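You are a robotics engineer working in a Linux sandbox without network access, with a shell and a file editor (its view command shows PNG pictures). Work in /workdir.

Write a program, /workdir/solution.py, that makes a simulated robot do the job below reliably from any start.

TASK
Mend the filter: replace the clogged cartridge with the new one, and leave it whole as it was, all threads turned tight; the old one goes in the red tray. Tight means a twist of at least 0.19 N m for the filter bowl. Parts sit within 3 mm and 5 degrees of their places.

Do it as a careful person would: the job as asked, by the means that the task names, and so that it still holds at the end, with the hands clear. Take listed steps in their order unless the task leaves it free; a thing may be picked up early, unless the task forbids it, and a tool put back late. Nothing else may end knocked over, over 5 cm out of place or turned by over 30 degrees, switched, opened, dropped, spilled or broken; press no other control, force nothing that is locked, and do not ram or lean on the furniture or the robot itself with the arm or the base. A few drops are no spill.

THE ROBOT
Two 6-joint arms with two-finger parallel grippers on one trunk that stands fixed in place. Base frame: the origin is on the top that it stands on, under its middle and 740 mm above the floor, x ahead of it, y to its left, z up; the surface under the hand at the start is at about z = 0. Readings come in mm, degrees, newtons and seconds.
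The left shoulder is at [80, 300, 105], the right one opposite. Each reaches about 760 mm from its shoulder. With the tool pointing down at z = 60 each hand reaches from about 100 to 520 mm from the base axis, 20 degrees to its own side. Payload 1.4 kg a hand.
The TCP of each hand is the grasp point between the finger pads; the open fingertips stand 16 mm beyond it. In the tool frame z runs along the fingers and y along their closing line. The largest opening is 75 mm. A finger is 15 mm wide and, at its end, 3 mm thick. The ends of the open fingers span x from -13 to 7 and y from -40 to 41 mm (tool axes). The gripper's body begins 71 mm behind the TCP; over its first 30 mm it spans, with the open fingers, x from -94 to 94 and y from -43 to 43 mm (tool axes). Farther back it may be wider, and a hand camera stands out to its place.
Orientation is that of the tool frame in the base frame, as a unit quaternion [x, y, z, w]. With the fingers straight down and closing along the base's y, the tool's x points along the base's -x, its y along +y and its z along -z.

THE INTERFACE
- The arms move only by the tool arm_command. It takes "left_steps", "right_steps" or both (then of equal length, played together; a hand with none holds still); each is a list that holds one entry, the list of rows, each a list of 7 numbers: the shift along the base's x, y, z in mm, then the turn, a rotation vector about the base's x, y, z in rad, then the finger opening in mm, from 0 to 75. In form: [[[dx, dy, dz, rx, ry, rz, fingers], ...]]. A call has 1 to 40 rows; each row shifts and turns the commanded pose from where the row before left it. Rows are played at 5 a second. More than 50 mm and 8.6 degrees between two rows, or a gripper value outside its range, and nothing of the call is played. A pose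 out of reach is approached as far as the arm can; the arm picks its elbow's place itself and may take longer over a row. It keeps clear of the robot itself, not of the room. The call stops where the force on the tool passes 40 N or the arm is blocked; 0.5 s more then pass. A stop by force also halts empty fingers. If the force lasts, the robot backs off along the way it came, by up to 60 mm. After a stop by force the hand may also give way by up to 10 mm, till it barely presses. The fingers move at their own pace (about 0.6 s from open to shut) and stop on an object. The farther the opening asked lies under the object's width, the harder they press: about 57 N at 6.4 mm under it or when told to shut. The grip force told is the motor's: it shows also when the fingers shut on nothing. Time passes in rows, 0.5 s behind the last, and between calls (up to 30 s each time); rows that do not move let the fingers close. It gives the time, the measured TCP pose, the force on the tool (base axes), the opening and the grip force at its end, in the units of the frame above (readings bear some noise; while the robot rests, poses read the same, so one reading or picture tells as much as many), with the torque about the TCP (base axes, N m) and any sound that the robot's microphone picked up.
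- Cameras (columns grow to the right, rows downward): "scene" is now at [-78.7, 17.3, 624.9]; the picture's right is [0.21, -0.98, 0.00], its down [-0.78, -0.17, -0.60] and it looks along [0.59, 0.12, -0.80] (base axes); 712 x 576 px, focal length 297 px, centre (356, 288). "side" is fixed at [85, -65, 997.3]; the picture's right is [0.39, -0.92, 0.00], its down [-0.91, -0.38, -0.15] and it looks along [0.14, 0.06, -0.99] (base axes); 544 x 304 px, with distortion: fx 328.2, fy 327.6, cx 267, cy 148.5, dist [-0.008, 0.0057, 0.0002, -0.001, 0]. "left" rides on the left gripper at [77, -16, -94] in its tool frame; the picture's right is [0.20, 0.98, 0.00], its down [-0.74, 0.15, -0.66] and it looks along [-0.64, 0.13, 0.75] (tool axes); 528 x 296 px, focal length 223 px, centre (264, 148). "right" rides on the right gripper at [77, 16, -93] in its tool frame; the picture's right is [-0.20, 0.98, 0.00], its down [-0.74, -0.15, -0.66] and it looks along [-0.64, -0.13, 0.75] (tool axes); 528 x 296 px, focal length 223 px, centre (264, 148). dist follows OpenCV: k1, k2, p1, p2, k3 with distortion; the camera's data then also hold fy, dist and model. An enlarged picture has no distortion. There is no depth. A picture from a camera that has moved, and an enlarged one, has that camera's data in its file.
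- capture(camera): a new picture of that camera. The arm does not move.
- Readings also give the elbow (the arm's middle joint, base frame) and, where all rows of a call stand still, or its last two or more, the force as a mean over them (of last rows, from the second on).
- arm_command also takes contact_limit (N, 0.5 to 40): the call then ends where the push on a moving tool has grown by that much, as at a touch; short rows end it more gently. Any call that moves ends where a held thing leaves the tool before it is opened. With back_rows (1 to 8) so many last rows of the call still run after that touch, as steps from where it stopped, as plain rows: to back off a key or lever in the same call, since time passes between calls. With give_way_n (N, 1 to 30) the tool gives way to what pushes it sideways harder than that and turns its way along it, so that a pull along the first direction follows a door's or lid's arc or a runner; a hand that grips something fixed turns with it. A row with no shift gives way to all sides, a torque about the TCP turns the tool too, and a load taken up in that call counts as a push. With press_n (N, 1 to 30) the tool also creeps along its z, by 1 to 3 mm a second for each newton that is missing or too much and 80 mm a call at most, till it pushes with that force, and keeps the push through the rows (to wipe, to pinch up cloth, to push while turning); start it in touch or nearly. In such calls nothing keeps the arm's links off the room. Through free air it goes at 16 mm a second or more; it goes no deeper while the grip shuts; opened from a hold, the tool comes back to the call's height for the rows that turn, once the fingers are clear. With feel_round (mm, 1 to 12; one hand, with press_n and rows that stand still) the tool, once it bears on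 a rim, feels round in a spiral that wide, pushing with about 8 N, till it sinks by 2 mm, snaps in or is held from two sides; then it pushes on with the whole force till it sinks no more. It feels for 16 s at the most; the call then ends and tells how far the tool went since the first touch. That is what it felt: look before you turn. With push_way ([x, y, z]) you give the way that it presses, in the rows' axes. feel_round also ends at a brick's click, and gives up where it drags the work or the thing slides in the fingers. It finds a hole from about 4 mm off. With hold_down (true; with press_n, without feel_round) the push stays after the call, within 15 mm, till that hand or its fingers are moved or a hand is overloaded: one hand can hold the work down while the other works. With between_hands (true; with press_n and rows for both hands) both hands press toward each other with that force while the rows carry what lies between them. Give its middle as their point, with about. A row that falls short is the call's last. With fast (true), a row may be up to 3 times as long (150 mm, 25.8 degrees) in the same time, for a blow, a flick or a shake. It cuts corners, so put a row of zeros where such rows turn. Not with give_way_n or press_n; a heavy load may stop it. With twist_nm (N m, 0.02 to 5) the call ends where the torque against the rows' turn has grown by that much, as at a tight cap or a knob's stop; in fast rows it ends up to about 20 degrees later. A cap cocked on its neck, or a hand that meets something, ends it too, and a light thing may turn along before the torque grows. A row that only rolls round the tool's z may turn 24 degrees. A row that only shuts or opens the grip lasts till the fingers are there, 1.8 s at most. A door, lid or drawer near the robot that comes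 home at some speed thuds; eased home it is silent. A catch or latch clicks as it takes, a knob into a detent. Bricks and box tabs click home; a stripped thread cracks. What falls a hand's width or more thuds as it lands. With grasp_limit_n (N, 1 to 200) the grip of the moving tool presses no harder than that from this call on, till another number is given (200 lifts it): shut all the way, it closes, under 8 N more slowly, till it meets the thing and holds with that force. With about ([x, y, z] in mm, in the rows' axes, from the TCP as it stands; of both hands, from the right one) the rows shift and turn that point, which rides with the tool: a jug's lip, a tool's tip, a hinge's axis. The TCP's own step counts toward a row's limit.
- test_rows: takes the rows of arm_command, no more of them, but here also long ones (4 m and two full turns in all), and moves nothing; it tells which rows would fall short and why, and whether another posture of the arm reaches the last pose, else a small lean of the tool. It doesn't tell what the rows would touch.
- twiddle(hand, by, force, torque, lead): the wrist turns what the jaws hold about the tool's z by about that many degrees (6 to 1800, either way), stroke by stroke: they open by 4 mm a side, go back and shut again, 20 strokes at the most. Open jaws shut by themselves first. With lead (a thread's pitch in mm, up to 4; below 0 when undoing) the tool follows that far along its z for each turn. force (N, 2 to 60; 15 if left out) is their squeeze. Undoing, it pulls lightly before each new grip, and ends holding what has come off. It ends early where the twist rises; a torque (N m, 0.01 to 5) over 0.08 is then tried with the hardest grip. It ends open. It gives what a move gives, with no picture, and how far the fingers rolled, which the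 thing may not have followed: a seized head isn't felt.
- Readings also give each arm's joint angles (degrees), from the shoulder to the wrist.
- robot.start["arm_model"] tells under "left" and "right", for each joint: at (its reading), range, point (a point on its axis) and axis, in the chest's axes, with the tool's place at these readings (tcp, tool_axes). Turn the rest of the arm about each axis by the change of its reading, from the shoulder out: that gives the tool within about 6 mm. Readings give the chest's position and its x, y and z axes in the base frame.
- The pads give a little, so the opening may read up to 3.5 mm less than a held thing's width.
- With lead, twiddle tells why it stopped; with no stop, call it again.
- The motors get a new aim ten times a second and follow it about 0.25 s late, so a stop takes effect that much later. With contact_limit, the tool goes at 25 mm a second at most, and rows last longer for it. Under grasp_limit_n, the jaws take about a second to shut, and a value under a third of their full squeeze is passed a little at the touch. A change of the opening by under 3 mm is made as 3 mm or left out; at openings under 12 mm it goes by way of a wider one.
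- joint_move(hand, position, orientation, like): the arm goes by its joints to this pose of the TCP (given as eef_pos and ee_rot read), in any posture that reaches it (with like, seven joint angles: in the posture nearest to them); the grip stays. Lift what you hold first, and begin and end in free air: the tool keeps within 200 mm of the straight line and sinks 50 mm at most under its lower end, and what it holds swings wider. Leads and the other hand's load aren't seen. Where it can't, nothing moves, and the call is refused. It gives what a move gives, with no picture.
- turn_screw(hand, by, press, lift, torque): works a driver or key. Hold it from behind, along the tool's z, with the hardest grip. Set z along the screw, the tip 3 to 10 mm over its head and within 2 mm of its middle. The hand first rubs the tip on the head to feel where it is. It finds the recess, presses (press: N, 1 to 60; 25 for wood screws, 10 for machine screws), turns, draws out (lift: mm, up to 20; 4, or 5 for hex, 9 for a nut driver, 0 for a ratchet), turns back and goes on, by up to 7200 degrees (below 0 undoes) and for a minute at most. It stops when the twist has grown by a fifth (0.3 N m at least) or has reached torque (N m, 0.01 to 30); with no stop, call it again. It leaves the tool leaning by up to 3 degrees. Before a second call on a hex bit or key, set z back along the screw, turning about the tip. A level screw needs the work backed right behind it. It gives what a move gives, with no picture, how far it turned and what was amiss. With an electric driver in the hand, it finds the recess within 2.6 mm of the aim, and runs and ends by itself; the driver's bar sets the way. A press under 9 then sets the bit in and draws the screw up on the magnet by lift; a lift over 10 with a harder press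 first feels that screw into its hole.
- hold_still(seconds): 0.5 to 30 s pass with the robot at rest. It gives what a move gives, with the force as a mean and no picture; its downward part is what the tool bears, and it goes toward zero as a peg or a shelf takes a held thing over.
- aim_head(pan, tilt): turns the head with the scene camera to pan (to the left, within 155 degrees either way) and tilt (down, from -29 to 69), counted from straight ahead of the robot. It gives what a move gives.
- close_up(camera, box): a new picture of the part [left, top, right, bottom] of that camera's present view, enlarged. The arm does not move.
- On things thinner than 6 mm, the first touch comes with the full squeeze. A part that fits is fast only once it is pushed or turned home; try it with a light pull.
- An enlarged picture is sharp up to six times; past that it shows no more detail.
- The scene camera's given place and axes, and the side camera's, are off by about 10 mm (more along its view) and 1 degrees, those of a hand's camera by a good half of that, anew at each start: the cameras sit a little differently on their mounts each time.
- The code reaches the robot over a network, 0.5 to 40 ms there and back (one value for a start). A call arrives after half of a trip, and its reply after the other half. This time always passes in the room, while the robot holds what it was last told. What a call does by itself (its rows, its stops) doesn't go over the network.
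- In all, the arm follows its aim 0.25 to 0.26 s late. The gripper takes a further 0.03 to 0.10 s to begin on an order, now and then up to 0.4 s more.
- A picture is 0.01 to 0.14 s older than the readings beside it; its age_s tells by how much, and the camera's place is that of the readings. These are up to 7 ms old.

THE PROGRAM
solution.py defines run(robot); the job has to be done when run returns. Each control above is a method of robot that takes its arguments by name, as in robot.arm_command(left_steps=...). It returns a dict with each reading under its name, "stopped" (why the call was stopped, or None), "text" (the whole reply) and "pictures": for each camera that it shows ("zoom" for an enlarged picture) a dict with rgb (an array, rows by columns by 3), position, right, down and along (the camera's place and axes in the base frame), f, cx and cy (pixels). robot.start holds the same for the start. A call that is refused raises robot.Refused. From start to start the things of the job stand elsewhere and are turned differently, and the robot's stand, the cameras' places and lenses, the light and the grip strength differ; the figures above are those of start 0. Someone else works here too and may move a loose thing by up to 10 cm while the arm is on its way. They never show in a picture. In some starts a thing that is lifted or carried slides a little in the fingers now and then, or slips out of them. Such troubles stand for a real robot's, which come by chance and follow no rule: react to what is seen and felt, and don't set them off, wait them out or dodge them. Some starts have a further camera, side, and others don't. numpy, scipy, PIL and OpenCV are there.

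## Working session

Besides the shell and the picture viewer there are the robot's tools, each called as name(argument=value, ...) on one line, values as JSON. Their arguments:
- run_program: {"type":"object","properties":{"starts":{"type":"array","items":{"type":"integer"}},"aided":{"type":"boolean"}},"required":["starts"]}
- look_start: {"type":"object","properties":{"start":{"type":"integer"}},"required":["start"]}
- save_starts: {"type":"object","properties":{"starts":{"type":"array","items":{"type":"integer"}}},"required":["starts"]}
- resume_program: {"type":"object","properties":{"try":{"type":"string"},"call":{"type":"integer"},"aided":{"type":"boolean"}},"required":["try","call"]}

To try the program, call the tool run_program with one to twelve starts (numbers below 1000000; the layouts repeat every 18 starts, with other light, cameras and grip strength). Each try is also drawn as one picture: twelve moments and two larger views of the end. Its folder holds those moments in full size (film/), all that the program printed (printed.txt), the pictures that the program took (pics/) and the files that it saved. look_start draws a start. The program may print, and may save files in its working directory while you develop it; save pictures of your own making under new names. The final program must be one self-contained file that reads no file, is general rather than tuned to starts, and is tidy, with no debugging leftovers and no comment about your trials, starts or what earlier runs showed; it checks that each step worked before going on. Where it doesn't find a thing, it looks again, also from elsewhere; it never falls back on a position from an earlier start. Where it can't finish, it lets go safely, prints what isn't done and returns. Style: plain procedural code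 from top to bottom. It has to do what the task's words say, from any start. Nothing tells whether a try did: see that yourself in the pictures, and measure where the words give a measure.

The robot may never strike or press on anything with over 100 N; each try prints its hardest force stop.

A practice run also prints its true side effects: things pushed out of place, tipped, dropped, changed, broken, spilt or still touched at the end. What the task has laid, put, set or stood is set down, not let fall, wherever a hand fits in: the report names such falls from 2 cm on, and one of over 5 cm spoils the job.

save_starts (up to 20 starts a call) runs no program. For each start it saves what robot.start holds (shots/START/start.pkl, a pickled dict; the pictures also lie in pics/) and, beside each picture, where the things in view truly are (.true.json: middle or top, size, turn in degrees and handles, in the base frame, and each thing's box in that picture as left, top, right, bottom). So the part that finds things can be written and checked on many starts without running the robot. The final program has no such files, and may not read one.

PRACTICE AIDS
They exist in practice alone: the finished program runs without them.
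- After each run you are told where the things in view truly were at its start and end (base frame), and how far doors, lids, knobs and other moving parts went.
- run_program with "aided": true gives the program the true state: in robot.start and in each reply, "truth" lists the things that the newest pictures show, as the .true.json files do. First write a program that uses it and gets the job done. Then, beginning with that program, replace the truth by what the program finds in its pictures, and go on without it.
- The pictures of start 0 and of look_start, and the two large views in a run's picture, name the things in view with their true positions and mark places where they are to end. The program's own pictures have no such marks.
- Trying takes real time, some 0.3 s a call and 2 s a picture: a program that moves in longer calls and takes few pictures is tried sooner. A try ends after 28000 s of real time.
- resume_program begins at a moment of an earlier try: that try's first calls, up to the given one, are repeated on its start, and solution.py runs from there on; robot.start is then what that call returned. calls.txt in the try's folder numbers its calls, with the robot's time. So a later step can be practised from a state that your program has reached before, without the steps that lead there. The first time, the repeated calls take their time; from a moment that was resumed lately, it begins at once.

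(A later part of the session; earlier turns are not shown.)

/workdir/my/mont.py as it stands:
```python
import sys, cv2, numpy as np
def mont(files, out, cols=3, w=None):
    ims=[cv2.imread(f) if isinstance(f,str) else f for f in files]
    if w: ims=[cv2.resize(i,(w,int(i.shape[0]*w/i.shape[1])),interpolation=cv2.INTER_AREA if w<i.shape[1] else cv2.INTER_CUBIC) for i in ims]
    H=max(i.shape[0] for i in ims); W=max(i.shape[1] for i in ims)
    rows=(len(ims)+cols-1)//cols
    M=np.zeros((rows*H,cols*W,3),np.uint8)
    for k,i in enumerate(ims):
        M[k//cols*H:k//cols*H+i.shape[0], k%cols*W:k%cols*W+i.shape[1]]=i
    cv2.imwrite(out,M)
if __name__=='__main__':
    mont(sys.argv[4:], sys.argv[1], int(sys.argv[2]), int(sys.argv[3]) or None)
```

```bash
cd /workdir && cat src/6_job.py; cat my/devtail.py; cat my/build.py
```

```text
# ---------------------------------------------------------------- picking up and setting down

DEPTH = {"bowl": 21, "cap": 5, "old": 19, "new": 19}  # how far from its end a part is gripped
SQUEEZE = {"bowl": 30, "cap": 50, "old": 30, "new": 25}
SWINGS = (0, 20, -20, 40, -40, 60, -60, 80, -80)


def span(part):
    return min(75, 2 * SIZE[part][0] + 26)


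def base_of(part):
    """The cap and the old cartridge move as one until they are pulled apart."""
    return S[part]["holder"] if S[part]["holder"] in PARTS else part


def upright(part):
    return place(part)[2, 2] > 0.7


def pinch_pose(point, heading, lean):
    axes = tool_axes(heading, lean)
    return frame(point - PINCH * axes[:, 2], axes)


def grip_pose(part, heading, lean):
    """A standing part is taken by its upper end, a lying one by its foot with the camera over its top."""
    pose = place(part)
    if abs(pose[2, 2]) < 0.7:
        heading = np.degrees(np.arctan2(-pose[1, 2], -pose[0, 2]))
    return pinch_pose(carry(pose, UP * (SIZE[part][1] - DEPTH[part] if upright(part) else DEPTH[part])), heading, lean)


def hover_height(part):
    return DEPTH[part] + 24


def plan_grip(part, rise, hands, goal=None):
    """The hand, heading and lean at which to take a part: upright as may be, rather with the first hand,
    and so that it can be brought to the goal, which is a spot and a height over it."""
    without = PARTS if "head" in holders(part) else riders(base_of(part))
    leans = range(10 if abs(place(part)[2, 2]) > 0.7 else 1, 38, 3)
    for lean, hand in sorted(itertools.product(leans, hands), key=lambda pair: pair[0] + 10 * hands.index(pair[1])):
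        for swing in SWINGS:
            heading = bearing(hand, place(part)[:3, 3]) + swing
            pose = grip_pose(part, heading, lean)
            if possible(hand, pose, max(rise, hover_height(part)) + 5, without, span(part)):
                if goal is None or plan_release(hand, part, inverse(pose) @ place(part), *goal, 15) is not None:
                    return hand, heading, lean
                break
    raise Trouble("the %s is out of reach" % NAMES[part])


def pick(part, rise, hands, goal=None):
    base = base_of(part)
    hand, heading, lean = plan_grip(part, rise, hands, goal)
    rest(other(hand))
    set_fingers(hand, span(part))
    travel(hand, above(grip_pose(part, heading, lean), hover_height(part)))
    look(hand)
    if not (look_on_head(hand, base) if S[base]["holder"] == "head" else look_at(hand, base)):
        raise Trouble("the %s is not where it was" % NAMES[base])
    pose = grip_pose(part, heading, lean)
    reach(hand, above(pose, hover_height(part) - 8), 3)
    reach(hand, above(pose, 4), 2)
    reach(hand, pose)
    set_fingers(hand, 0, SQUEEZE[part])
    if abs(width(hand) - 2 * SIZE[part][0] + 1) > 4:
        raise Trouble("the fingers missed the %s" % NAMES[part])
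    take_in_hand(hand, base)
    glide(hand, above(pose, rise))
    return hand


def take_in_hand(hand, part):
    """The closing fingers have centred the part between them."""
    grip = inverse(place(hand)) @ place(part)
    grip[1, 3] = 0
    assume(part, frame(axes=aligning(grip[:3, 2], grip[:3, 2] * (1, 0, 1))) @ grip, hand, [2, 1, 2, 1.5, 2, 1.5])


def resting(part, axes, spot):
    """The pose, standing or lying, nearest to these axes at which a part rests on this spot."""
    axis = axes[:, 2]
    axes = aligning(axis, axis * ((0, 0, 1) if abs(axis[2]) > 0.7 else (1, 1, 0))) @ axes
    low = (carry(inverse(place(part)), rims(riders(part))) @ axes[2]).min()
    return frame(spot - (*axes[:2, 2] * SIZE[part][1] / 2, low), axes)


def release_pose(part, grip, spot, heading):
    return resting(part, tool_axes(heading) @ grip[:3, :3], spot) @ inverse(grip)


def plan_release(hand, part, grip, spot, rise, spare=0):
    """A heading at which the hand can set the part down on this spot, or None."""
    without = PARTS if spot[2] > 50 else riders(part)
    for swing in SWINGS:
        heading = bearing(hand, spot) + swing
        if possible(hand, release_pose(part, grip, spot, heading), max(rise, hover_height(part)) + spare, without, span(part)):
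            return heading
    return None


def grip_of(part):
    return inverse(place(S[part]["holder"])) @ place(part)


def hover_over(part, spot, rise):
    hand = S[part]["holder"]
    heading = plan_release(hand, part, grip_of(part), spot, rise)
    if heading is None:
        raise Trouble("the place for the %s is out of reach" % NAMES[part])
    rest(other(hand))
    travel(hand, above(release_pose(part, grip_of(part), spot, heading), rise))
    return heading


def let_go(part, holder, pose):
    hand = S[part]["holder"]
    set_fingers(hand, max(map(span, riders(part))))
    assume(part, inverse(place(holder)) @ pose, holder, [1.5, 1.5, 0.5, 0.5, 0.5, 2])
    glide(hand, above(true_pose(hand, S[hand]["goal"]), hover_height(part)))
    look(hand)


def set_down(part, holder, spot):
    """Set a held part down on a spot of the board or the tray."""
    hand = S[part]["holder"]
    heading = hover_over(part, carry(place(holder), spot), 30)
    look(hand)
    if holder == "tray":
        if not fit(take_picture(hand), "tray", [[grip_of("tray")]], "board", [6, 6, 0.01, 0.05, 0.05, 4], enough=0.3):
            raise Trouble("the tray is not where it was")
    look_in_hand(hand, part)
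    pose = release_pose(part, grip_of(part), carry(place(holder), spot), heading)
    reach(hand, above(pose, 9), 3)
    reach(hand, above(pose, 1), 2)
    press(hand, -3 * UP)
    press(hand, -1 * UP)
    middle = carry(place(part), SIZE[part][1] / 2 * UP)
    let_go(part, "board", resting(part, place(part)[:3, :3], np.r_[middle[:2], ground(middle)]))
    if not look_at(hand, part):
        raise Trouble("the %s did not stay where it was set" % NAMES[part])


def park(part):
    """Set a held part down on a free spot of the board, not hidden behind another."""
    hand, things = S[part]["holder"], posts()
    local = box(range(-100, 91, 15), range(-270, 271, 15), (BOARD_TOP,))
    spots = carry(place("board"), local)
    free = np.array([room(spot[None], things) for spot in spots]) - SIZE[part][0]
    in_sight = np.array([room(np.linspace(spot, place("scene")[:3, 3], 30), things) for spot in spots]) > SIZE[part][0]
    away = np.abs(np.linalg.norm(spots[:, :2] - S[hand]["points"][0, :2], axis=1) - 280)
    for index in np.argsort(0.05 * away - np.minimum(free, 45) - 20 * in_sight)[:80]:
        if free[index] > 8 and plan_release(hand, part, grip_of(part), spots[index], 30, 15) is not None:
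            return set_down(part, "board", local[index])
    raise Trouble("there is no free spot for the %s" % NAMES[part])


# ---------------------------------------------------------------- both hands on one part

def ease(hand, pose):
    """How well the arm can take this pose and back away from it, clear of the things on the bench."""
    joints = joints_for(hand, pose)
    if margin(hand, joints) < 0:
        return -99
    clear = room(carry(pose, skin(hand, 75, load=False)), posts()) - 15
    return min(20, clear, margin(hand, np.array([joints, joints_for(hand, pose @ frame(-70 * UP), joints)])))


def plan_meeting(hand, end):
    """Where the hand is to hold out a free end, and the other hand's pose on that end."""
    side, helper, plans = np.sign(S[hand]["points"][0, 1]), other(hand), []
    mine, turns = inverse(end) @ place(hand), range(0, 360, 30)
    its = [pinch_pose(np.zeros(3), angle, 10) for angle in turns]
    near = carry(mine, skin(hand, width(hand), load=False))
    gaps = [np.linalg.norm(near[:, None] - carry(pose, skin(helper, 60, load=False)), axis=2).min() for pose in its]
    for ahead, toward, slope in itertools.product((230, 270, 310), (90, 115, 140), (90, 60)):
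        offer = frame((ahead, -30 * side, 215), turn(UP, -toward * side) @ turn((0, 1, 0), slope))
        takes = [ease(helper, offer @ pose) for pose in its]
        for k, angle in enumerate(turns):
            pose = offer @ frame(axes=turn(UP, angle)) @ mine
            merits = np.minimum(ease(hand, pose), np.minimum(np.roll(takes, -k), gaps))
            plans.append((merits.max() + 0.01 * slope, pose, its[merits.argmax()]))
    merit, pose, grip = max(plans, key=lambda plan: plan[0])
    if merit < 2:
        raise Trouble("the hands cannot meet")
    return pose, grip


def meet(hand, part):
    """Hold out the part's far end and let the other hand grip it."""
    base, helper = base_of(part), other(hand)
    look_in_hand(hand, base)
    top_free = part == "cap" and base == "old" or (inverse(place(part)) @ place(hand))[2, 3] < SIZE[part][1] / 2
    end = (np.eye(4) if top_free else flipped(part)) @ frame((SIZE[part][1] - DEPTH[part]) * UP)
    mine, its = plan_meeting(hand, place(part) @ end)
    rest(helper)
    travel(hand, mine)
    reach(hand, mine, 2)
    look_in_hand(hand, base)
    set_fingers(helper, 75)
    travel(helper, place(part) @ end @ its @ frame(-70 * UP))
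    seen = 0
    for back, hunt in ((70, 40), (36, 16)):
        reach(helper, place(part) @ end @ its @ frame(-back * UP), 2.5)
        seen += observe(take_picture(helper, around(base, hunt)), riders(base), hunt, 0.4) >= 0.4
    if not seen:
        raise Trouble("the other hand does not see the %s" % NAMES[part])
    reach(helper, place(part) @ end @ its @ frame(-6 * UP), 2)
    reach(helper, place(part) @ end @ its)
    set_fingers(helper, 0, 50)
    if abs(width(helper) - 2 * SIZE[part][0] + 1) > 4:
        raise Trouble("the other hand missed the %s" % NAMES[part])


def back_off(hand, distance):
    glide(hand, true_pose(hand, S[hand]["goal"]) @ frame(-distance * UP))


def pull_apart(hand, part):
    """The hand holds the cap or the old cartridge; the other hand takes this part off it."""
    helper, kept = other(hand), "cap" if part == "old" else "old"
    meet(hand, part)
    set_fingers(hand, 0, 50)
    axis = place("old")[:3, 2] * (1 if part == "cap" else -1)
    poses = {name: inverse(place(who)) @ place(name) for name, who in ((kept, hand), (part, helper))}
    gap = (place(helper) - place(hand))[:3, 3] @ axis
    for force in range(4, 35, 3):
        must(drive({who: [S[who]["goal"] + S[who]["lead"] + yielding(who, way * force * axis)]
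                    for who, way in ((helper, 1), (hand, -1))}, 0.2))
        if (place(helper) - place(hand))[:3, 3] @ axis > gap + 16:
            break
    else:
        raise Trouble("the cap does not come off")
    for name, who in ((kept, hand), (part, helper)):
        assume(name, poses[name], who, [2, 1, 2, 2, 2, 2])
    for who in HANDS:
        back_off(who, 45)


def stand_up(part):
    """Pass a lying or overturned part to the other hand, which stands it on the board."""
    if part in ("old", "new") and place(part)[:2, 2] @ place(part)[:2, 3] > 0:
        assume(part, grip_of(part) @ flipped(part), S[part]["holder"], [3, 3, 1, 2, 2, 4])
    hand = pick(part, 50, HANDS)
    meet(hand, part)
    set_fingers(hand, 75)
    take_in_hand(other(hand), part)
    back_off(hand, 55)
    park(part)


# ---------------------------------------------------------------- the bowl's thread

STROKE = 70  # the hand turns from this far on one side to as far on the other
SINK = 1.2  # how far the bowl goes along its thread in a stroke
TIGHT = 0.4  # N m as read at the wrist, friction included


def turning_pose(hand, height, swing):
    centre = place("head")[:3, 3]
    return frame(centre + height * UP, tool_axes(bearing(hand, centre) + swing))


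def swing_to(hand, height, swing, pace, **options):
    """Turn the upright hand about the filter's axis."""
    now = true_pose(hand, S[hand]["goal"])
    start = np.array([now[2, 3], turn_between(now, turning_pose(hand, height, 0))[2]])
    path = [S[hand]["goal"]]
    for between in np.linspace(start, (height, swing), int(abs(swing - start[1]) / 10) + 2)[1:]:
        path.append(joints_for(hand, turning_pose(hand, *between), path[-1]))
    S[hand]["goal"] = path[-1]
    return drive({hand: np.array(path[1:]) + S[hand]["lead"]}, pace, **options)


def over_bowl(hand, height):
    """The most upright pose that the hand can take at this height over the filter."""
    centre = place("head")[:3, 3]
    poses = [pinch_pose(centre + height * UP, bearing(hand, centre), lean) for lean in range(45)]
    return next((pose for pose in poses if margin(hand, joints_for(hand, pose)) > 2), poses[-1])


def straddle():
    """Bring the better placed hand's open fingers down round the bowl. Gives the hand and its height."""
    _, hand, height = max((min(6, *(margin(hand, joints_for(hand, turning_pose(hand, height + 10, swing)))
                                    for swing in (-STROKE, 0, STROKE))) + 0.1 * height, hand, height)
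                          for hand in HANDS for height in (84, 90, 96))
    rest(other(hand))
    set_fingers(hand, 75)
    travel(hand, over_bowl(hand, 175))
    if not (look(hand) and look_on_head(hand, "bowl")):
        raise Trouble("the bowl was not seen on the filter")
    reach(hand, over_bowl(hand, 158), 2)
    reach(hand, over_bowl(hand, 125), 2)
    reach(hand, turning_pose(hand, height + 5, 0), 2)
    look(hand)
    return hand, height


def grip_bowl(hand, height, swing):
    must(swing_to(hand, height, swing, 1.25))
    reach(hand, turning_pose(hand, height, swing), 1.8)
    set_fingers(hand, 0, 35)
    if abs(width(hand) - 55) > 4:
        raise Trouble("the fingers missed the bowl")


def leave_bowl(hand, height):
    set_fingers(hand, 75)
    must(swing_to(hand, height + 5, 0, 1.25))
    glide(hand, over_bowl(hand, 125))
    glide(hand, over_bowl(hand, 175))
    look(hand)


def unscrew():
    hand, height = straddle()
    for stroke in range(16):
        grip_bowl(hand, height, -STROKE)
        must(swing_to(hand, height + SINK, STROKE, 1.0 if stroke else 0.5))
        if stroke >= 8 or S["bowl"]["pose"][2, 3] > THREAD_START - 2:
            low, pose = place(hand)[2, 3], true_pose(hand, S[hand]["goal"])
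            glide(hand, above(pose, 8))
            free = place(hand)[2, 3] > low + 5
            glide(hand, pose)
            if free:
                assume("bowl", frame(THREAD_START * UP), "head", [0.5, 0.5, 1, 0.5, 0.5, 2])
                return leave_bowl(hand, height)
        set_fingers(hand, 75)
    raise Trouble("the bowl does not come loose")


def twist(hand):
    return S["reply"][hand + "_wrist_torque"][2]


def tighten_on(hand, height):
    """Finish a stroke in small steps. Gives whether the bowl became tight."""
    swing = turn_between(place(hand), turning_pose(hand, height, 0))[2]
    while swing > -STROKE - 2:
        swing -= 3 if twist(hand) > 0.15 else 8
        must(swing_to(hand, height, swing, 0.5))
        if twist(hand) > TIGHT:
            take_reply(S["robot"].hold_still(seconds=0.5))
            if twist(hand) > TIGHT - 0.05:
                return True
    return False


def screw_down():
    hand, height = straddle()
    for stroke in range(16):
        level = height + max(SINK, 5 - SINK * stroke)
        grip_bowl(hand, level, STROKE)
        if swing_to(hand, level - SINK, -STROKE, 0.8, twist_nm=0.17) and tighten_on(hand, level - SINK):
            leave_bowl(hand, height)
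            if not (look_on_head(hand, "bowl") and seated("bowl")):
                raise Trouble("the bowl is tight but not down")
            return
        set_fingers(hand, 75)
    raise Trouble("the bowl does not get tight")


# ---------------------------------------------------------------- fitting the parts

CLEAR = {"new": 20, "cap": 11, "bowl": 72}  # how far over its place a part is still free
PUSHES = {"new": (3, 7, 12), "cap": (3, 7, 12, 17, 22, 27), "bowl": (3, 5)}


def seated(part, height=None):
    if S[part]["holder"] != "head":
        return False
    return np.linalg.norm(grip_of(part)[:3, 3] - (height or SEAT[part]) * UP) < 2.5 and grip_of(part)[2, 2] > 0.997


def lower_in(hand, part, pose):
    """Lower a held part to its place and press it home. Gives whether it got there."""
    for height in np.arange(CLEAR[part], 0, -16)[1:]:
        glide(hand, above(pose, height), 0.3)
        if place(hand)[2, 3] > pose[2, 3] + height + 6:
            return False
    glide(hand, pose, 0.2)
    for force in PUSHES[part]:
        press(hand, -force * UP)
    press(hand, -2 * UP)
    return place(hand)[2, 3] < pose[2, 3] + 4


def fit_part(part, height):
    if seated(part, height):
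        return
    if not upright(part):
        stand_up(part)
    rise = CLEAR[part] + 8
    hand = pick(part, rise if S[part]["holder"] == "head" else 30, by_distance("tray")[::-1], (carry(place("head"), height * UP), rise))
    look_in_hand(hand, part)
    heading = hover_over(part, carry(place("head"), height * UP), rise)
    for miss in ((0, 0), (0, 0), (2, 0), (-2, 0), (0, 2), (0, -2)):
        look(hand)
        look_in_hand(hand, part)
        pose = release_pose(part, grip_of(part), carry(place("head"), (*miss, height)), heading)
        reach(hand, above(pose, CLEAR[part]), 1)
        if lower_in(hand, part, pose):
            let_go(part, "head", frame(carry(place("head"), height * UP), aligning(place(part)[:3, 2], UP) @ place(part)[:3, :3]))
            if look_on_head(hand, part) and seated(part, height):
                return
            raise Trouble("the %s does not sit in its place" % NAMES[part])
        glide(hand, above(pose, rise))
    raise Trouble("the %s does not go in" % NAMES[part])


def by_distance(name):
    return sorted(HANDS, key=lambda hand: np.linalg.norm(S[hand]["points"][0] - place(name)[:3, 3]))


# ---------------------------------------------------------------- the job

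def survey():
    if "tray" not in S and not find_filter("scene"):
        raise Trouble("the filter was not found")
    for part in ("bowl", "old"):
        assume(part, frame(SEAT[part] * UP), "head", [0.3, 0.3, 0.3, 0.3, 0.3, 2])
    assume("cap", frame((SEAT["cap"] - SEAT["old"]) * UP), "old", [0.2, 0.2, 0.2, 0.3, 0.3, 0.01])
    for hand in HANDS:
        rest(hand)
    for hand in HANDS:
        calibrate(hand)
    search("tray")
    search("new")


def remove_bowl():
    if S["bowl"]["holder"] == "head":
        unscrew()
        hand = pick("bowl", CLEAR["bowl"] + 8, by_distance("tray")[::-1])
        look_in_hand(hand, "bowl")
        park("bowl")


def remove_cap():
    if S["cap"]["holder"] != "old":
        return
    first, second = ("cap", "old") if upright("old") else ("old", "cap")
    hand = pick(first, 45, by_distance("tray")[::-1 if first == "cap" else 1])
    pull_apart(hand, second)
    park("cap")


def discard_old():
    if S["old"]["holder"] not in HANDS and not in_tray(carry(place("old"), 35 * UP)):
        pick("old", 45, by_distance("tray"), (carry(place("tray"), TRAY_FLOOR * UP), 45))
    if S["old"]["holder"] in HANDS:
        set_down("old", "tray", TRAY_FLOOR * UP)


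def recover():
    """Put down what is held, get out of the way and find out where everything is."""
    for hand in HANDS:
        if not (held_by(hand) and holding(hand)):
            for part in held_by(hand):
                if S[part]["holder"] == hand:
                    lose(part)
            set_fingers(hand, 75)
        withdraw(hand)
    for part in PARTS:
        if part in S and S[part]["holder"] in HANDS:
            park(part)
    search("tray")
    for part in PARTS:
        if part in S and S[part]["holder"] not in PARTS:
            if not (look_on_head("scene", part) if S[part]["holder"] == "head" else look_at("scene", part)):
                lose(part)
                search(part)


def lose(part):
    assume(part, frame((-900, 0, 0)), "board", np.ones(6))


def withdraw(hand):
    S[hand].update(goal=S[hand]["joints"], lead=np.zeros(6))
    if place(hand)[2, 3] < 200:
        pose = above(place(hand), 45)
        S[hand]["goal"] = joints_for(hand, pose, S[hand]["joints"])
        drive({hand: [S[hand]["goal"]]}, 0.5)
    else:
        back_off(hand, 40)


def run(robot):
    begin(robot)
    steps = [("finding the filter and its parts", survey),
             ("taking the bowl off", remove_bowl),
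             ("taking the cap off", remove_cap),
             ("putting the old cartridge in the tray", discard_old),
             ("fitting the new cartridge", lambda: fit_part("new", SEAT["new"])),
             ("fitting the cap", lambda: fit_part("cap", SEAT["cap"])),
             ("setting the bowl on", lambda: fit_part("bowl", THREAD_START)),
             ("screwing the bowl tight", screw_down)]
    for number, (_, step) in enumerate(steps):
        for attempt in range(3):
            try:
                if attempt:
                    recover()
                step()
                break
            except (Trouble, robot.Refused) as trouble:
                print(trouble)
        else:
            print("Not done: " + ", ".join(words for words, _ in steps[number:]))
            return
    for hand in HANDS:
        rest(hand)
    print("The filter is mended.")


import pickle, time, traceback, os
np.set_printoptions(precision=1, suppress=True, linewidth=200)
DEV = dict(out=None, calls=0, pics=[], truth={}, depth=0, states={})
TRUE = {'bowl':'filter bowl','cap':'centring cap','old':'clogged cartridge','new':'new cartridge','head':'filter head','tray':'red tray'}
def say(*a):
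    print(f"[{DEV['calls']} {S['reply']['t'] if S else 0}]", ' '*DEV['depth'], *a, file=DEV['out'], flush=True)
def snapshot():
    import copy
    d={k:copy.deepcopy(v) for k,v in S.items() if k not in('robot','first','reply')}
    d['reply']={k:v for k,v in S['reply'].items() if k not in('pictures','truth','arm_model')}
    d['first']={k:{a:(b if a!='rgb' else np.zeros(b.shape[:2]+(0,),np.uint8)) for a,b in v.items() if a!='cues'} for k,v in S['first'].items()}
    return d
class Spy:
    def __init__(s, r): s.r=r; s.start=r.start; s.Refused=r.Refused
    def __getattr__(s, n):
        def f(**k):
            r=getattr(s.r,n)(**k); DEV['calls']+=1
            if n in('capture','close_up'): DEV['truth']={t['name']:t for t in r.get('truth') or []}
            if r.get('stopped'): say('STOPPED',r['stopped'])
            extra=[l for l in r['text'].split('\n') if not l.startswith(('left','right','chest','head','t:'))] if n not in('capture','close_up') else []
            if extra: say('TEXT',extra)
            return r
        return f
def true_rel(part):
    t,h=DEV['truth'].get(TRUE[part]),DEV['truth'].get('filter head') or DEV.get('head')
    if h: DEV['head']=h
    if not t or not h: return None
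    return np.array(t['centre'])-np.array(h['centre'])*(1,1,0),t['tilt'],t['yaw']
def est_rel(part):
    T=place(part); H=place('head'); yaw=np.degrees(np.arctan2(H[1,0],H[0,0]))
    return turn(UP,-yaw)@(carry(T,(0,0,SIZE[part][1]/2))-H[:3,3]),np.degrees(np.arccos(np.clip(T[2,2],-1,1)))
def compare(part):
    t=true_rel(part); e=est_rel(part)
    return f'{part}: est {e[0]} tilt {e[1]:.1f}'+(f' ERR {e[0]-t[0]} true tilt {t[1]}' if t else '')
def show(hand,tag=''):
    r=S['reply']; a=S[hand]; G=true_pose(hand,a['goal']); N=place(hand)
    say(tag,hand,'at',N[:3,3],'off',N[:3,3]-G[:3,3],turn_between(N,G),'F',r[hand+'_contact_force'],'T',r[hand+'_wrist_torque'],'w',r[hand+'_grip_width'],r[hand+'_gripper_force'],'q',a['joints'].round(0))
_observe,_take=observe,take_picture
def take_picture(camera,points=None):
    p=_take(camera,points); p['n']=DEV['calls']
    DEV['pics'].append(dict(n=DEV['calls'],pic={k:v for k,v in p.items() if k!='rgb'},state=snapshot(),truth=DEV['truth'],stack=[f.name for f in traceback.extract_stack() if f.name!='g'][-5:-1]))
    return p
def observe(picture,names,*a,**k):
    cam=picture['camera']; h=cam.split()[0]; ref=h if h in HANDS else cam
    b=inverse(place('head'))@place(ref) if 'head' in S else None; t=time.time()
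    r=_observe(picture,names,*a,**k)
    d='' if b is None else ((inverse(place('head'))@place(ref))[:3,3]-b[:3,3],turn_between(inverse(place('head'))@place(ref),b))
    say('observe',picture.get('n'),h,names,f'share {r:.2f}',*d,*[compare(p) for p in names if p in PARTS])
    return r
def traced(name):
    f=globals()[name]
    def g(*a,**k):
        say('>',name,*[x for x in a if isinstance(x,(str,int,float))]); 
        if DEV['depth']<2: DEV['states'][DEV['calls'],name]=snapshot()
        DEV['depth']+=1
        try: return f(*a,**k)
        except Trouble as e:
            say('TROUBLE',e); raise
        finally: DEV['depth']-=1
    globals()[name]=g
def shown(name):
    f=globals()[name]
    def g(hand,*a,**k):
        n=DEV['calls']; r=f(hand,*a,**k); show(hand,f"{name}({DEV['calls']-n})"); return r
    globals()[name]=g
for _n in ('find_filter','find_tray','calibrate','pick','park','set_down','unscrew','split','insert','screw_down','rest','fetch','locate','stand_up','remove_bowl','remove_cap','discard_old','fit_part','recover','final_check','search','meet','pull_apart','survey'):
    if _n in globals(): traced(_n)
for _n in ('reach','press','set_fingers'): shown(_n)
_run=run
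def run(robot):
    DEV['out']=open('log.txt','w'); t=time.time()
    try:
        if 'RESUME' in globals():
            import base64,zlib
            S.clear(); S.update(pickle.loads(zlib.decompress(base64.b64decode(RESUME)))); S['robot']=Spy(robot); DEV['calls']=RESUME_CALL
            resumed()
        else: _run(Spy(robot))
    except Exception:
        say(traceback.format_exc()); print(traceback.format_exc()[-300:])
    say('real',time.time()-t,'cpu',time.process_time())
    pickle.dump(dict(pics=DEV['pics'],states=DEV['states']),open('dev.pkl','wb'))
import sys,glob,pickle,zlib,base64
s=''.join(open(f).read() for f in sorted(glob.glob('/workdir/src/[0-9]*.py')))
a=sys.argv[1:]
if a and a[0]=='final': open('/workdir/solution.py','w').write(s); sys.exit()
open('/workdir/my/lib.py','w').write(s)
if a and a[0]!='-': s+=open(a[0]).read()
if len(a)>1:
    st=pickle.load(open(a[1]+'/dev.pkl','rb'))['states']; k=[k for k in st if k[0]==int(a[2])][0]
    s+=f"\nRESUME={base64.b64encode(zlib.compress(pickle.dumps(st[k])))!r}\nRESUME_CALL={k[0]}\n"
open('/workdir/solution.py','w').write(s+open('/workdir/my/devtail.py').read())
```

```bash
cd /workdir && ls runs/018_start7 && grep -n -v "reach(\|set_fingers(" runs/018_start7/log.txt | cut -c1-200 | tail -70
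```

```text
calls.txt
dev.pkl
film
film.png
log.txt
pics
printed.txt
solution.py
21:[17 21.9]    > rest left
22:[19 24.1]    observe 19 right ['head', 'board'] share 0.89 [0.6 2.4 2.1] [-0.2  0.4 -0.3]
23:[19 24.1]    > rest left
24:[21 28.0]    observe 21 right ['head', 'board'] share 0.83 [ 0.1  0.2 -0.4] [ 0.   0.4 -0.1]
25:[21 28.0]    > rest left
26:[23 30.5]    observe 23 right ['head', 'board'] share 0.98 [0.2 0.3 0.2] [ 0.  -0.1  0.1]
27:[23 30.5]   > search tray
28:[23 30.5]    > rest left
29:[23 30.5]    > rest right
30:[24 33.9]    > find_tray scene
31:[25 33.9]     observe 25 scene ['tray'] share 1.00 [-0.  -0.1 -0. ] [ 0. -0.  0.]
32:[25 33.9]   > search new
33:[25 33.9]    > rest left
34:[25 33.9]    > rest right
35:[27 33.9]    observe 27 scene ['new'] share 0.96 [-0.  -0.3 -0.2] [ 0. -0.  0.] new: est [  -5.7 -257.1   47.1] tilt 0.2 ERR [-1.7 -0.1  0.1] true tilt 0
36:[27 33.9]    observe 27 scene ['new'] share 0.33 [0. 0. 0.] [0. 0. 0.] new: est [   9.2 -265.1   28. ] tilt 90.0 ERR [ 13.2  -8.1 -19. ] true tilt 0
37:[27 33.9]  > remove_bowl
38:[27 33.9]   > unscrew
39:[27 33.9]    > rest right
41:[30 38.4]    observe 30 left ['head', 'board'] share 0.68 [ 3.8 -0.3 -0.6] [0.2 0.3 0.2]
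42:[31 38.4]    observe 31 left ['bowl'] share 0.06 [0. 0. 0.] [0. 0. 0.] bowl: est [ 0.  -0.  97.5] tilt 0.0 ERR [ 0.  -0.  -0.5] true tilt 0
43:[31 38.4]    observe 31 left ['bowl'] share 0.08 [0. 0. 0.] [0. 0. 0.] bowl: est [  0.  -0. 102.] tilt 0.0 ERR [ 0. -0.  4.] true tilt 0
44:[31 38.4]    observe 31 left ['bowl'] share 0.09 [0. 0. 0.] [0. 0. 0.] bowl: est [  0.   -0.  106.5] tilt 0.0 ERR [ 0.  -0.   8.5] true tilt 0
45:[31 38.4]    TROUBLE the bowl was not seen on the filter
46:[31 38.4]   TROUBLE the bowl was not seen on the filter
47:[31 38.4]  > recover
50:[35 43.4]   > search tray
51:[35 43.4]    > rest left
52:[36 46.3]    > rest right
53:[37 47.2]    > find_tray scene
54:[38 47.2]     observe 38 scene ['tray'] share 1.00 [-0.  -0.1  0. ] [ 0. -0.  0.]
55:[39 47.2]   observe 39 scene ['bowl'] share 0.63 [ 0.5 -0.  -0.1] [ 0. -0.  0.] bowl: est [-0.5 -0.  96.3] tilt 0.2 ERR [-0.5 -0.  -1.7] true tilt 0
56:[39 47.2]   observe 39 scene ['bowl'] share 0.65 [0.7 0.  0. ] [-0.  0. -0.] bowl: est [-0.6 -0.  96.8] tilt 0.3 ERR [-0.6 -0.  -1.2] true tilt 0
57:[39 47.2]   observe 39 scene ['bowl'] share 0.54 [ 0.6 -0.1  0. ] [0. 0. 0.] bowl: est [ -0.7   0.1 104.5] tilt 0.5 ERR [-0.7  0.1  6.5] true tilt 0
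58:[40 47.2]   observe 40 scene ['old', 'cap'] share 1.00 [ 0.1 -0.   0. ] [-0.  0.  0.] old: est [-0.2  0.  90.1] tilt 0.2 ERR [-0.2  0.  -0.9] true tilt 0 cap: est [ -0.4  -0.  125.1] tilt 0.3 ERR [
59:[40 47.2]   observe 40 scene ['old', 'cap'] share 1.00 [0.3 0.1 0.2] [-0.  0. -0.] old: est [-0.4 -0.  90.7] tilt 0.4 ERR [-0.4 -0.  -0.3] true tilt 0 cap: est [ -0.6  -0.1 125.7] tilt 0.4 ERR [-0.
60:[40 47.2]   observe 40 scene ['old', 'cap'] share 1.00 [0.4 0.2 0.3] [-0.  0. -0.] old: est [-0.5 -0.1 91.2] tilt 0.5 ERR [-0.5 -0.1  0.2] true tilt 0 cap: est [ -0.8  -0.1 126.2] tilt 0.5 ERR [-0.
61:[41 47.2]   observe 41 scene ['new'] share 0.96 [-0.  -0.3 -0.2] [ 0. -0.  0.] new: est [  -4.9 -256.9   47.2] tilt 0.3 ERR [-0.9  0.1  0.2] true tilt 0
62:[41 47.2]  > remove_bowl
63:[41 47.2]   > unscrew
64:[41 47.2]    > rest right
66:[44 52.0]    observe 44 left ['head', 'board'] share 0.67 [ 0.2  0.  -0.2] [0.1 0.1 0. ]
67:[45 52.0]    observe 45 left ['bowl'] share 0.10 [0. 0. 0.] [0. 0. 0.] bowl: est [ 0.  -0.  97.5] tilt 0.0 ERR [ 0.  -0.  -0.5] true tilt 0
68:[45 52.0]    observe 45 left ['bowl'] share 0.09 [0. 0. 0.] [0. 0. 0.] bowl: est [  0.  -0. 102.] tilt 0.0 ERR [ 0. -0.  4.] true tilt 0
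69:[45 52.0]    observe 45 left ['bowl'] share 0.09 [0. 0. 0.] [0. 0. 0.] bowl: est [  0.   -0.  106.5] tilt 0.0 ERR [ 0.  -0.   8.5] true tilt 0
70:[45 52.0]    TROUBLE the bowl was not seen on the filter
71:[45 52.0]   TROUBLE the bowl was not seen on the filter
72:[45 52.0]  > recover
75:[49 57.0]   > search tray
76:[49 57.0]    > rest left
77:[50 59.9]    > rest right
78:[51 60.9]    > find_tray scene
79:[52 60.9]     observe 52 scene ['tray'] share 1.00 [-0.  -0.1  0. ] [0. 0. 0.]
80:[53 60.9]   observe 53 scene ['bowl'] share 0.65 [ 0.3  0.  -0.1] [ 0. -0. -0.] bowl: est [-0.4 -0.1 96.8] tilt 0.1 ERR [-0.4 -0.1 -1.2] true tilt 0
81:[53 60.9]   observe 53 scene ['bowl'] share 0.67 [0.5 0.1 0. ] [-0.  0. -0.] bowl: est [-0.5 -0.1 97.2] tilt 0.2 ERR [-0.5 -0.1 -0.8] true tilt 0
82:[53 60.9]   observe 53 scene ['bowl'] share 0.54 [0.3 0.  0. ] [ 0.  0. -0.] bowl: est [ -0.6   0.  105.2] tilt 0.5 ERR [-0.6  0.   7.2] true tilt 0
83:[54 60.9]   observe 54 scene ['old', 'cap'] share 1.00 [0. 0. 0.] [-0.  0.  0.] old: est [-0.1 -0.  90.5] tilt 0.1 ERR [-0.1 -0.  -0.5] true tilt 0 cap: est [ -0.2  -0.  125.5] tilt 0.2 ERR [-0.2 -
84:[54 60.9]   observe 54 scene ['old', 'cap'] share 1.00 [0.2 0.1 0.1] [-0.  0. -0.] old: est [-0.3 -0.1 91. ] tilt 0.3 ERR [-0.3 -0.1  0. ] true tilt 0 cap: est [ -0.4  -0.1 126. ] tilt 0.3 ERR [-0.
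85:[54 60.9]   observe 54 scene ['old', 'cap'] share 1.00 [0.3 0.1 0.2] [-0.  0. -0.] old: est [-0.4 -0.1 91.5] tilt 0.4 ERR [-0.4 -0.1  0.5] true tilt 0 cap: est [ -0.7  -0.1 126.5] tilt 0.4 ERR [-0.
86:[55 60.9]   observe 55 scene ['new'] share 0.96 [-0.  -0.2 -0.1] [ 0. -0.  0.] new: est [  -4.4 -256.8   47.3] tilt 0.3 ERR [-0.4  0.2  0.3] true tilt 0
87:[55 60.9]  > remove_bowl
88:[55 60.9]   > unscrew
89:[55 60.9]    > rest right
91:[58 65.7]    observe 58 left ['head', 'board'] share 0.67 [-0.3 -0.3  0. ] [ 0.   0.1 -0.1]
92:[59 65.7]    observe 59 left ['bowl'] share 0.04 [0. 0. 0.] [0. 0. 0.] bowl: est [ 0.  -0.  97.5] tilt 0.0 ERR [ 0.  -0.  -0.5] true tilt 0
93:[59 65.7]    observe 59 left ['bowl'] share 0.07 [0. 0. 0.] [0. 0. 0.] bowl: est [  0.  -0. 102.] tilt 0.0 ERR [ 0. -0.  4.] true tilt 0
94:[59 65.7]    observe 59 left ['bowl'] share 0.07 [0. 0. 0.] [0. 0. 0.] bowl: est [  0.   -0.  106.5] tilt 0.0 ERR [ 0.  -0.   8.5] true tilt 0
95:[59 65.7]    TROUBLE the bowl was not seen on the filter
96:[59 65.7]   TROUBLE the bowl was not seen on the filter
97:[59 65.7]  real 80.7125084400177 cpu 6.530655199
```

```bash
cd /workdir && cat my/off.py my/v.py; tail -75 runs/018_start5/log.txt | cut -c1-230
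```

```text
import sys,pickle,glob,json,time,os
sys.path.insert(0,'/workdir/my')
exec(open('/workdir/my/lib.py').read())
from mont import mont
np.set_printoptions(precision=1,suppress=True,linewidth=200)
def draw(pic,names,scale=1.5,gap=2,im=None):
    if im is None: im=cv2.resize(np.ascontiguousarray(pic['rgb'][:,:,::-1]),None,fx=scale,fy=scale,interpolation=cv2.INTER_CUBIC)
    line=outline(pic,names,gap)
    if line:
        off,tr=edge_offsets(pic,line,2)
        for p,o,t in zip(line['pixel'],off,tr):
            cv2.circle(im,tuple(int(v) for v in ((p+.5)*scale-.5)*8),8,(0,255,0) if t>.3 and abs(o)<1.3 else (255,0,255),-1,cv2.LINE_AA,3)
    return im
def pics(d):
    out=pickle.load(open(d+'/dev.pkl','rb'))['pics']; files=sorted(glob.glob(d+'/pics/*.png'))
    files=[f for f in files if not os.path.basename(f).startswith('000_')]
    files.sort(key=lambda f:int(os.path.basename(f).split('_')[0]))
    for e,f in zip(out,files[-len(out):]): e['file']=f; e['dir']=d
    return out
def load(e):
    import copy
    S.clear(); S.update(copy.deepcopy(e['state'])); return dict(e['pic'],rgb=cv2.imread(e['file'])[:,:,::-1].copy())
from off import *
d=sorted(glob.glob(f'/workdir/runs/{sys.argv[1]}*'))[0]; E={e['n']:e for e in pics(d)}; ims=[]
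for a in sys.argv[3:]:
    n,*names=a.split(':'); p=load(E[int(n)]); names=[k for k in names if k]
    im=draw(p,names,600/p['rgb'].shape[1]) if names else cv2.resize(p['rgb'][:,:,::-1],None,fx=600/p['rgb'].shape[1],fy=600/p['rgb'].shape[1],interpolation=cv2.INTER_AREA)
    if im.shape[0]>400: im=im[(im.shape[0]-400)//2:][:400].copy()
    cv2.putText(im,n,(5,20),0,.6,(0,0,255),2); ims.append(im)
mont(ims,'/workdir/my/m.png',int(sys.argv[2]))
[219 293.4]   observe 219 right ['head', 'board'] share 1.00 [ 0.3 -0.6 -0.2] [-0.1 -0.1 -0. ]
[220 293.4]   observe 220 right ['new'] share 0.77 [-0.1 -0.1  0.1] [-0.  0. -0.] new: est [ -1.6  -4.3 119.7] tilt 0.6 ERR [-2.6 -3.3  1.7] true tilt 5
[220 293.4]   observe 220 right ['new'] share 0.89 [-0. -0.  0.] [ 0. -0.  0.] new: est [  0.5  -2.2 118.3] tilt 5.5 ERR [-0.5 -1.2  0.3] true tilt 5
[222 295.6]   reach(2) right at [249.7 -55.2 132.6] off [-0.  -0.  -0.4] [ 0.2 -0.1  0.2] F [0.8, 0.3, 0.0] T [-0.01, -0.03, 0.01] w 30.8 21.3 q [ 54.  -1. 103.  56.  92.  -1.]
[225 298.2]   press(1) right at [248.3 -55.1 114.3] off [-1.4  0.1  1.3] [ 0.3 -0.2  0.2] F [0.6, -0.2, 4.8] T [-0.03, 0.05, 0.03] w 30.8 20.3 q [ 54.  -1. 108.  52.  92.  -1.]
[226 299.3]   press(1) right at [249.1 -55.7 113.7] off [-0.6 -0.6  0.6] [ 0.3 -0.1 -0. ] F [0.1, 0.6, 6.9] T [-0.07, 0.08, -0.01] w 30.8 21.3 q [ 54.  -1. 108.  52.  92.  -1.]
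[227 300.5]   press(1) right at [248.9 -55.9 113.1] off [-0.8 -0.8  0. ] [ 0.3  0.2 -0.1] F [0.7, -0.2, 11.2] T [0.01, 0.13, 0.01] w 30.8 20.5 q [ 54.  -1. 108.  52.  92.  -1.]
[228 302.2]   press(1) right at [250.  -55.3 114. ] off [ 0.3 -0.1  0.9] [ 0.5 -0.1 -0. ] F [-0.5, -2.2, -0.4] T [0.04, 0.0, -0.04] w 30.8 20.8 q [ 54.  -1. 108.  51.  92.  -1.]
[229 303.3]   set_fingers(1) right at [248.4 -56.5 112. ] off [-1.3 -1.4 -1.1] [ 0.3  0.2 -0.1] F [-0.1, -0.5, 0.5] T [0.0, -0.03, -0.02] w 58.0 0.0 q [ 54.  -1. 108.  51.  92.  -1.]
[231 304.6]   observe 231 right ['head', 'board'] share 1.00 [-0.   0.  -0.3] [-0.1  0.   0.1]
[232 304.6]   observe 232 right ['new'] share 0.71 [ 0.2  0.  -0.1] [-0.  0.  0.] new: est [-0.5 -0.2 91.4] tilt 0.6 ERR [ 0.5 -1.2  0.4] true tilt 0
[232 304.6]   observe 232 right ['new'] share 0.71 [0.2 0.  0. ] [-0.  0. -0.] new: est [-0.6 -0.3 91.6] tilt 0.6 ERR [ 0.4 -1.3  0.6] true tilt 0
[232 304.6]   observe 232 right ['new'] share 0.45 [ 0.2  0.1 -0.1] [ 0. -0.  0.] new: est [-0.4  0.2 99.1] tilt 0.3 ERR [ 0.6 -0.8  8.1] true tilt 0
[232 304.6]  > fit_part cap 118
[232 304.6]   > pick cap 30
[232 304.6]    > rest left
[233 306.1]    set_fingers(1) right at [249.  -55.5 154.9] off [-0.8 -0.4 -0.9] [ 0.6 -0.  -0. ] F [0.0, 0.5, -0.8] T [0.03, 0.0, 0.02] w 66.0 0.1 q [54. -1. 98. 61. 92. -1.]
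[235 309.4]    observe 235 right ['head', 'board'] share 1.00 [ 2.5 -0.1  1.6] [ 0.2 -0.4 -0.4]
[236 309.4]    observe 236 right ['cap'] share 0.98 [-0.7  0.7  0.8] [ 0.  -0.   0.1] cap: est [ 123.4 -181.3   18.9] tilt 0.3 ERR [ 0.4 -0.3 -1.1] true tilt 0
[238 311.0]    reach(2) right at [ 371.8 -238.7   52.2] off [ 0.3 -2.3  0.4] [-0.1  0.3  0.1] F [0.2, -0.7, -0.2] T [0.03, 0.0, -0.01] w 66.0 0.0 q [ 12.  13. 106.  52.  96.  17.]
[239 312.0]    reach(1) right at [ 371.7 -237.3   35.5] off [ 0.2 -1.   0.6] [-0.   0.1  0.1] F [0.8, -0.5, 0.3] T [0.04, 0.02, 0.0] w 66.0 0.1 q [ 13.  14. 109.  48.  96.  17.]
[241 313.4]    reach(2) right at [ 371.2 -235.7   30.7] off [-0.3  0.6 -0.1] [-0.   0.3  0.1] F [-1.6, -1.1, 0.4] T [-0.01, -0.01, 0.02] w 66.0 0.1 q [ 13.  14. 109.  47.  96.  17.]
[242 315.1]    set_fingers(1) right at [ 371.4 -236.1   29.5] off [-0.1  0.3 -1.3] [-0.1  0.  -0. ] F [-0.8, 0.4, 0.5] T [0.0, 0.01, 0.04] w 38.4 46.8 q [ 13.  14. 110.  46.  96.  18.]
[244 316.3]   observe 244 right ['cap'] share 0.99 [-0. -0.  0.] [-0. -0.  0.] cap: est [ 120.9 -181.    46.6] tilt 1.5 ERR [-0.1  1.  -0.4] true tilt 1
[244 316.3]   observe 244 right ['cap'] share 1.00 [ 0.   0.  -0.1] [-0.  0. -0.] cap: est [ 120.9 -181.1   46.5] tilt 1.9 ERR [-0.1  0.9 -0.5] true tilt 1
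[244 316.3]   > rest left
[246 320.2]   observe 246 right ['head', 'board'] share 0.98 [ 0.8 -1.1 -1.4] [-0.3  0.1 -0.1]
[247 320.2]   observe 247 right ['cap'] share 1.00 [ 0. -0. -0.] [-0.  0.  0.] cap: est [  1.8  -6.3 142.2] tilt 3.4 ERR [ 0.8 -2.3  0.2] true tilt 3
[247 320.2]   observe 247 right ['cap'] share 0.97 [ 0. -0.  0.] [-0. -0.  0.] cap: est [  2.6  -5.4 140.6] tilt 0.5 ERR [ 1.6 -1.4 -1.4] true tilt 3
[250 322.9]   reach(3) right at [251.4 -54.7 147.7] off [-0.1 -0.3  0.6] [ 0.1 -0.1  0.1] F [0.9, -0.2, -0.4] T [0.03, 0.01, -0.03] w 38.4 47.1 q [54.  9. 88. 72. 92. -1.]
[252 324.9]   press(1) right at [251.2 -53.9 140.2] off [-0.3  0.4  4. ] [ 0.6 -0.6  0.2] F [-0.2, -1.1, 5.0] T [0.0, 0.05, 0.02] w 38.4 46.7 q [54.  9. 90. 69. 92. -1.]
[253 325.9]   press(1) right at [251.5 -54.3 139.1] off [0.1 0.  2.9] [ 0.5 -0.5  0.2] F [1.2, 0.7, 9.1] T [-0.06, 0.02, -0.06] w 38.4 46.6 q [54.  9. 91. 69. 92. -1.]
[254 326.9]   press(1) right at [251.6 -54.3 136.2] off [0.2 0.  0.1] [-0.1 -0.   0.1] F [-0.1, 1.2, 11.2] T [0.05, 0.05, -0.02] w 38.4 46.6 q [54.  9. 91. 69. 92. -1.]
[255 327.8]   press(1) right at [250.6 -53.8 135.5] off [-0.8  0.5 -0.6] [0.  0.  0.3] F [0.3, 0.1, 15.8] T [0.0, 0.08, -0.01] w 38.4 47.1 q [54.  9. 91. 69. 92. -1.]
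[256 328.8]   press(1) right at [249.9 -53.5 135.3] off [-1.5  0.8 -0.8] [-0.   0.1  0.1] F [0.8, 0.0, 21.6] T [0.04, 0.1, 0.0] w 38.4 46.7 q [54.  9. 91. 69. 92. -1.]
[257 329.7]   press(1) right at [249.4 -54.7 132.9] off [-2.1 -0.3 -3.2] [-0.1  0.6  0. ] F [1.0, 0.2, 25.7] T [0.1, 0.09, 0.01] w 38.4 46.2 q [54.  9. 91. 69. 92. -1.]
[258 332.0]   press(1) right at [251.4 -54.1 136.5] off [-0.   0.2  0.4] [ 0.3 -0.1 -0.2] F [-0.3, -1.8, 2.2] T [0.04, 0.01, 0.05] w 38.4 46.5 q [54.  9. 91. 69. 92. -1.]
[259 333.1]   set_fingers(1) right at [250.9 -53.9 136.3] off [-0.5  0.4  0.2] [ 0.2 -0.1 -0.1] F [0.4, -0.1, 0.5] T [-0.03, 0.0, 0.02] w 66.5 0.0 q [54.  9. 91. 69. 92. -1.]
[261 334.3]   observe 261 right ['head', 'board'] share 0.99 [-0.7  0.5 -0.3] [-0.   0.1  0.1]
[262 334.3]   observe 262 right ['cap'] share 0.81 [ 0.2 -0.2  0. ] [ 0.  0. -0.] cap: est [ -0.3   0.4 126.3] tilt 0.5 ERR [ 0.7 -1.6  0.3] true tilt 0
[262 334.3]   observe 262 right ['cap'] share 0.80 [ 0.2 -0.2  0.1] [ 0.  0. -0.] cap: est [ -0.4   0.3 126.5] tilt 0.4 ERR [ 0.6 -1.7  0.5] true tilt 0
[262 334.3]   observe 262 right ['cap'] share 0.78 [ 0.2 -0.2  0.2] [ 0.   0.1 -0. ] cap: est [ -0.4   0.2 126.7] tilt 0.3 ERR [ 0.6 -1.8  0.7] true tilt 0
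[262 334.3]  > fit_part bowl 66
[262 334.3]   > pick bowl 30
[262 334.3]    > rest left
[263 335.7]    set_fingers(1) right at [250.5 -53.8 164.4] off [-0.5  0.2 -0.4] [ 0.4 -0.3 -0.1] F [0.2, -0.6, 0.3] T [0.03, -0.01, -0.01] w 75.0 0.0 q [54. 10. 84. 75. 92. -1.]
[265 338.6]    observe 265 right ['head', 'board'] share 0.98 [1.  1.3 1.2] [ 0.1 -0.3  0. ]
[266 338.6]    observe 266 right ['bowl'] share 0.88 [ 0.2 -0.1 -0.4] [-0. -0. -0.] bowl: est [  35.2 -241.2   52.9] tilt 0.7 ERR [ 0.2 -0.2 -0.1] true tilt 0
[268 340.4]    reach(2) right at [ 279.7 -296.8  117.7] off [-0.4 -1.6 -0.3] [-0.2  0.1 -0.1] F [0.5, 0.3, 0.7] T [-0.01, 0.03, 0.0] w 75.0 0.1 q [  3. -16. 119.  61.  93.  -2.]
[270 342.2]    reach(2) right at [ 280.  -295.2   84.7] off [-0.1  0.1 -0.3] [-0.1 -0.1  0.1] F [0.1, -0.8, -0.1] T [0.0, 0.05, 0.02] w 75.0 0.0 q [  4. -16. 126.  53.  93.  -2.]
[271 342.9]    reach(1) right at [ 280.2 -295.    80.6] off [ 0.1  0.3 -0.4] [-0.1 -0.1  0.1] F [0.6, -0.1, 0.6] T [0.02, 0.03, -0.01] w 75.0 0.0 q [  4. -16. 127.  53.  93.  -1.]
[272 344.7]    set_fingers(1) right at [ 280.3 -294.6   79.4] off [ 0.1  0.7 -1.7] [-0.1  0.3  0.3] F [-0.8, 0.0, 0.8] T [-0.02, -0.03, 0.01] w 55.0 26.3 q [  4. -15. 127.  52.  93.  -2.]
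[274 345.8]   observe 274 right ['bowl'] share 0.82 [-0. -0.  0.] [-0.  0.  0.] bowl: est [  32.6 -240.1   79.5] tilt 1.3 ERR [-0.4  0.9  0.5] true tilt 1
[274 345.8]   observe 274 right ['bowl'] share 0.82 [-0. -0.  0.] [-0.  0.  0.] bowl: est [  32.6 -240.1   79.5] tilt 1.3 ERR [-0.4  0.9  0.5] true tilt 1
[274 345.8]   > rest left
[276 349.9]   observe 276 right ['head', 'board'] share 1.00 [-0.3 -0.4 -1. ] [-0.3  0.2  0.1]
[277 349.9]   observe 277 right ['bowl'] share 0.81 [ 0. -0. -0.] [-0. -0.  0.] bowl: est [ -2.2  -6.2 185.2] tilt 0.4 ERR [-0.2 -3.2  0.2] true tilt 0
[277 349.9]   observe 277 right ['bowl'] share 0.81 [ 0. -0. -0.] [-0. -0.  0.] bowl: est [ -2.2  -6.2 185.2] tilt 0.4 ERR [-0.2 -3.2  0.2] true tilt 0
[281 353.2]   reach(4) right at [250.8 -55.1 204.2] off [ 0.6  0.3 -0.7] [ 0.1  0.1 -0. ] F [-1.4, -2.1, -2.3] T [0.01, -0.04, -0.03] w 55.0 26.9 q [54.  7. 78. 79. 92. -1.]
[287 359.3]   press(1) right at [249.1 -55.1 136.6] off [-1.1  0.3  3.7] [ 0.5 -0.4 -0.2] F [-0.3, 0.0, 5.5] T [-0.11, 0.09, -0.01] w 55.0 26.4 q [54.  3. 98. 62. 93. -1.]
[288 360.1]   press(1) right at [249.4 -54.2 135.7] off [-0.8  1.2  2.8] [ 0.8 -0.5 -0.1] F [-1.5, 1.1, 6.4] T [-0.11, -0.08, -0.02] w 54.7 26.5 q [54.  3. 98. 61. 92. -1.]
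[289 361.0]   press(1) right at [249.3 -54.1 136.2] off [-0.9  1.3  3.3] [ 0.9 -0.7 -0.1] F [0.9, 1.3, 6.3] T [-0.12, 0.1, 0.02] w 54.7 26.4 q [54.  3. 98. 61. 93. -1.]
[290 362.1]   set_fingers(1) right at [249.3 -54.8 133.5] off [-0.9  0.6  0.6] [ 0.4 -0.2 -0.1] F [0.8, 0.8, 0.9] T [0.03, -0.02, -0.02] w 74.8 0.0 q [54.  3. 98. 61. 92. -1.]
[292 363.4]   observe 292 right ['head', 'board'] share 0.99 [0.3 0.1 0.1] [-0. -0.  0.]
[293 363.4]   observe 293 right ['bowl'] share 0.71 [ 0.1 -0.6 -0. ] [ 0.  0. -0.] bowl: est [ -0.8   2.  105.8] tilt 2.1 ERR [ 0.2 -4.  -2.2] true tilt 4
[293 363.4]   observe 293 right ['bowl'] share 0.73 [ 0.1 -0.8  0. ] [ 0.  0. -0.] bowl: est [ -0.9   2.1 109.5] tilt 2.1 ERR [ 0.1 -3.9  1.5] true tilt 4
[293 363.4]   observe 293 right ['bowl'] share 0.74 [ 0.1 -0.8  0.2] [ 0.  0. -0.] bowl: est [ -1.    2.  109.7] tilt 2.0 ERR [ 0.  -4.   1.7] true tilt 4
[293 363.4]   TROUBLE the bowl does not sit in its place
[293 363.4]  > recover
[294 365.0]   set_fingers(1) left at [282.  356.2 240.4] off [-0.2 -3.1  0.1] [ 0.2 -0.3 -0.1] F [-0.4, -0.4, -0.2] T [0.0, 0.02, 0.01] w 75.0 0.1 q [-15. -17.  94.  81.  89.   3.]
[294 365.0]   TROUBLE a pose is out of reach
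[294 365.0]  > recover
[295 365.9]   set_fingers(1) left at [282.  356.2 240.4] off [0. 0. 0.] [0. 0. 0.] F [-0.4, 0.4, -0.3] T [0.01, 0.01, -0.01] w 75.0 0.0 q [-15. -17.  94.  81.  89.   3.]
[295 365.9]   TROUBLE a pose is out of reach
[295 365.9]  real 651.4786062240601 cpu 15.246029666
```

```bash
cd /workdir/my && python3 v.py 018_start7 2 30:head:board 31 39 31:bowl && cp m.png m1.png && python3 v.py 018_start5 2 276:head:board 277:bowl 292:head 293:bowl 262:cap 232:new
```

```text
(no output)
```

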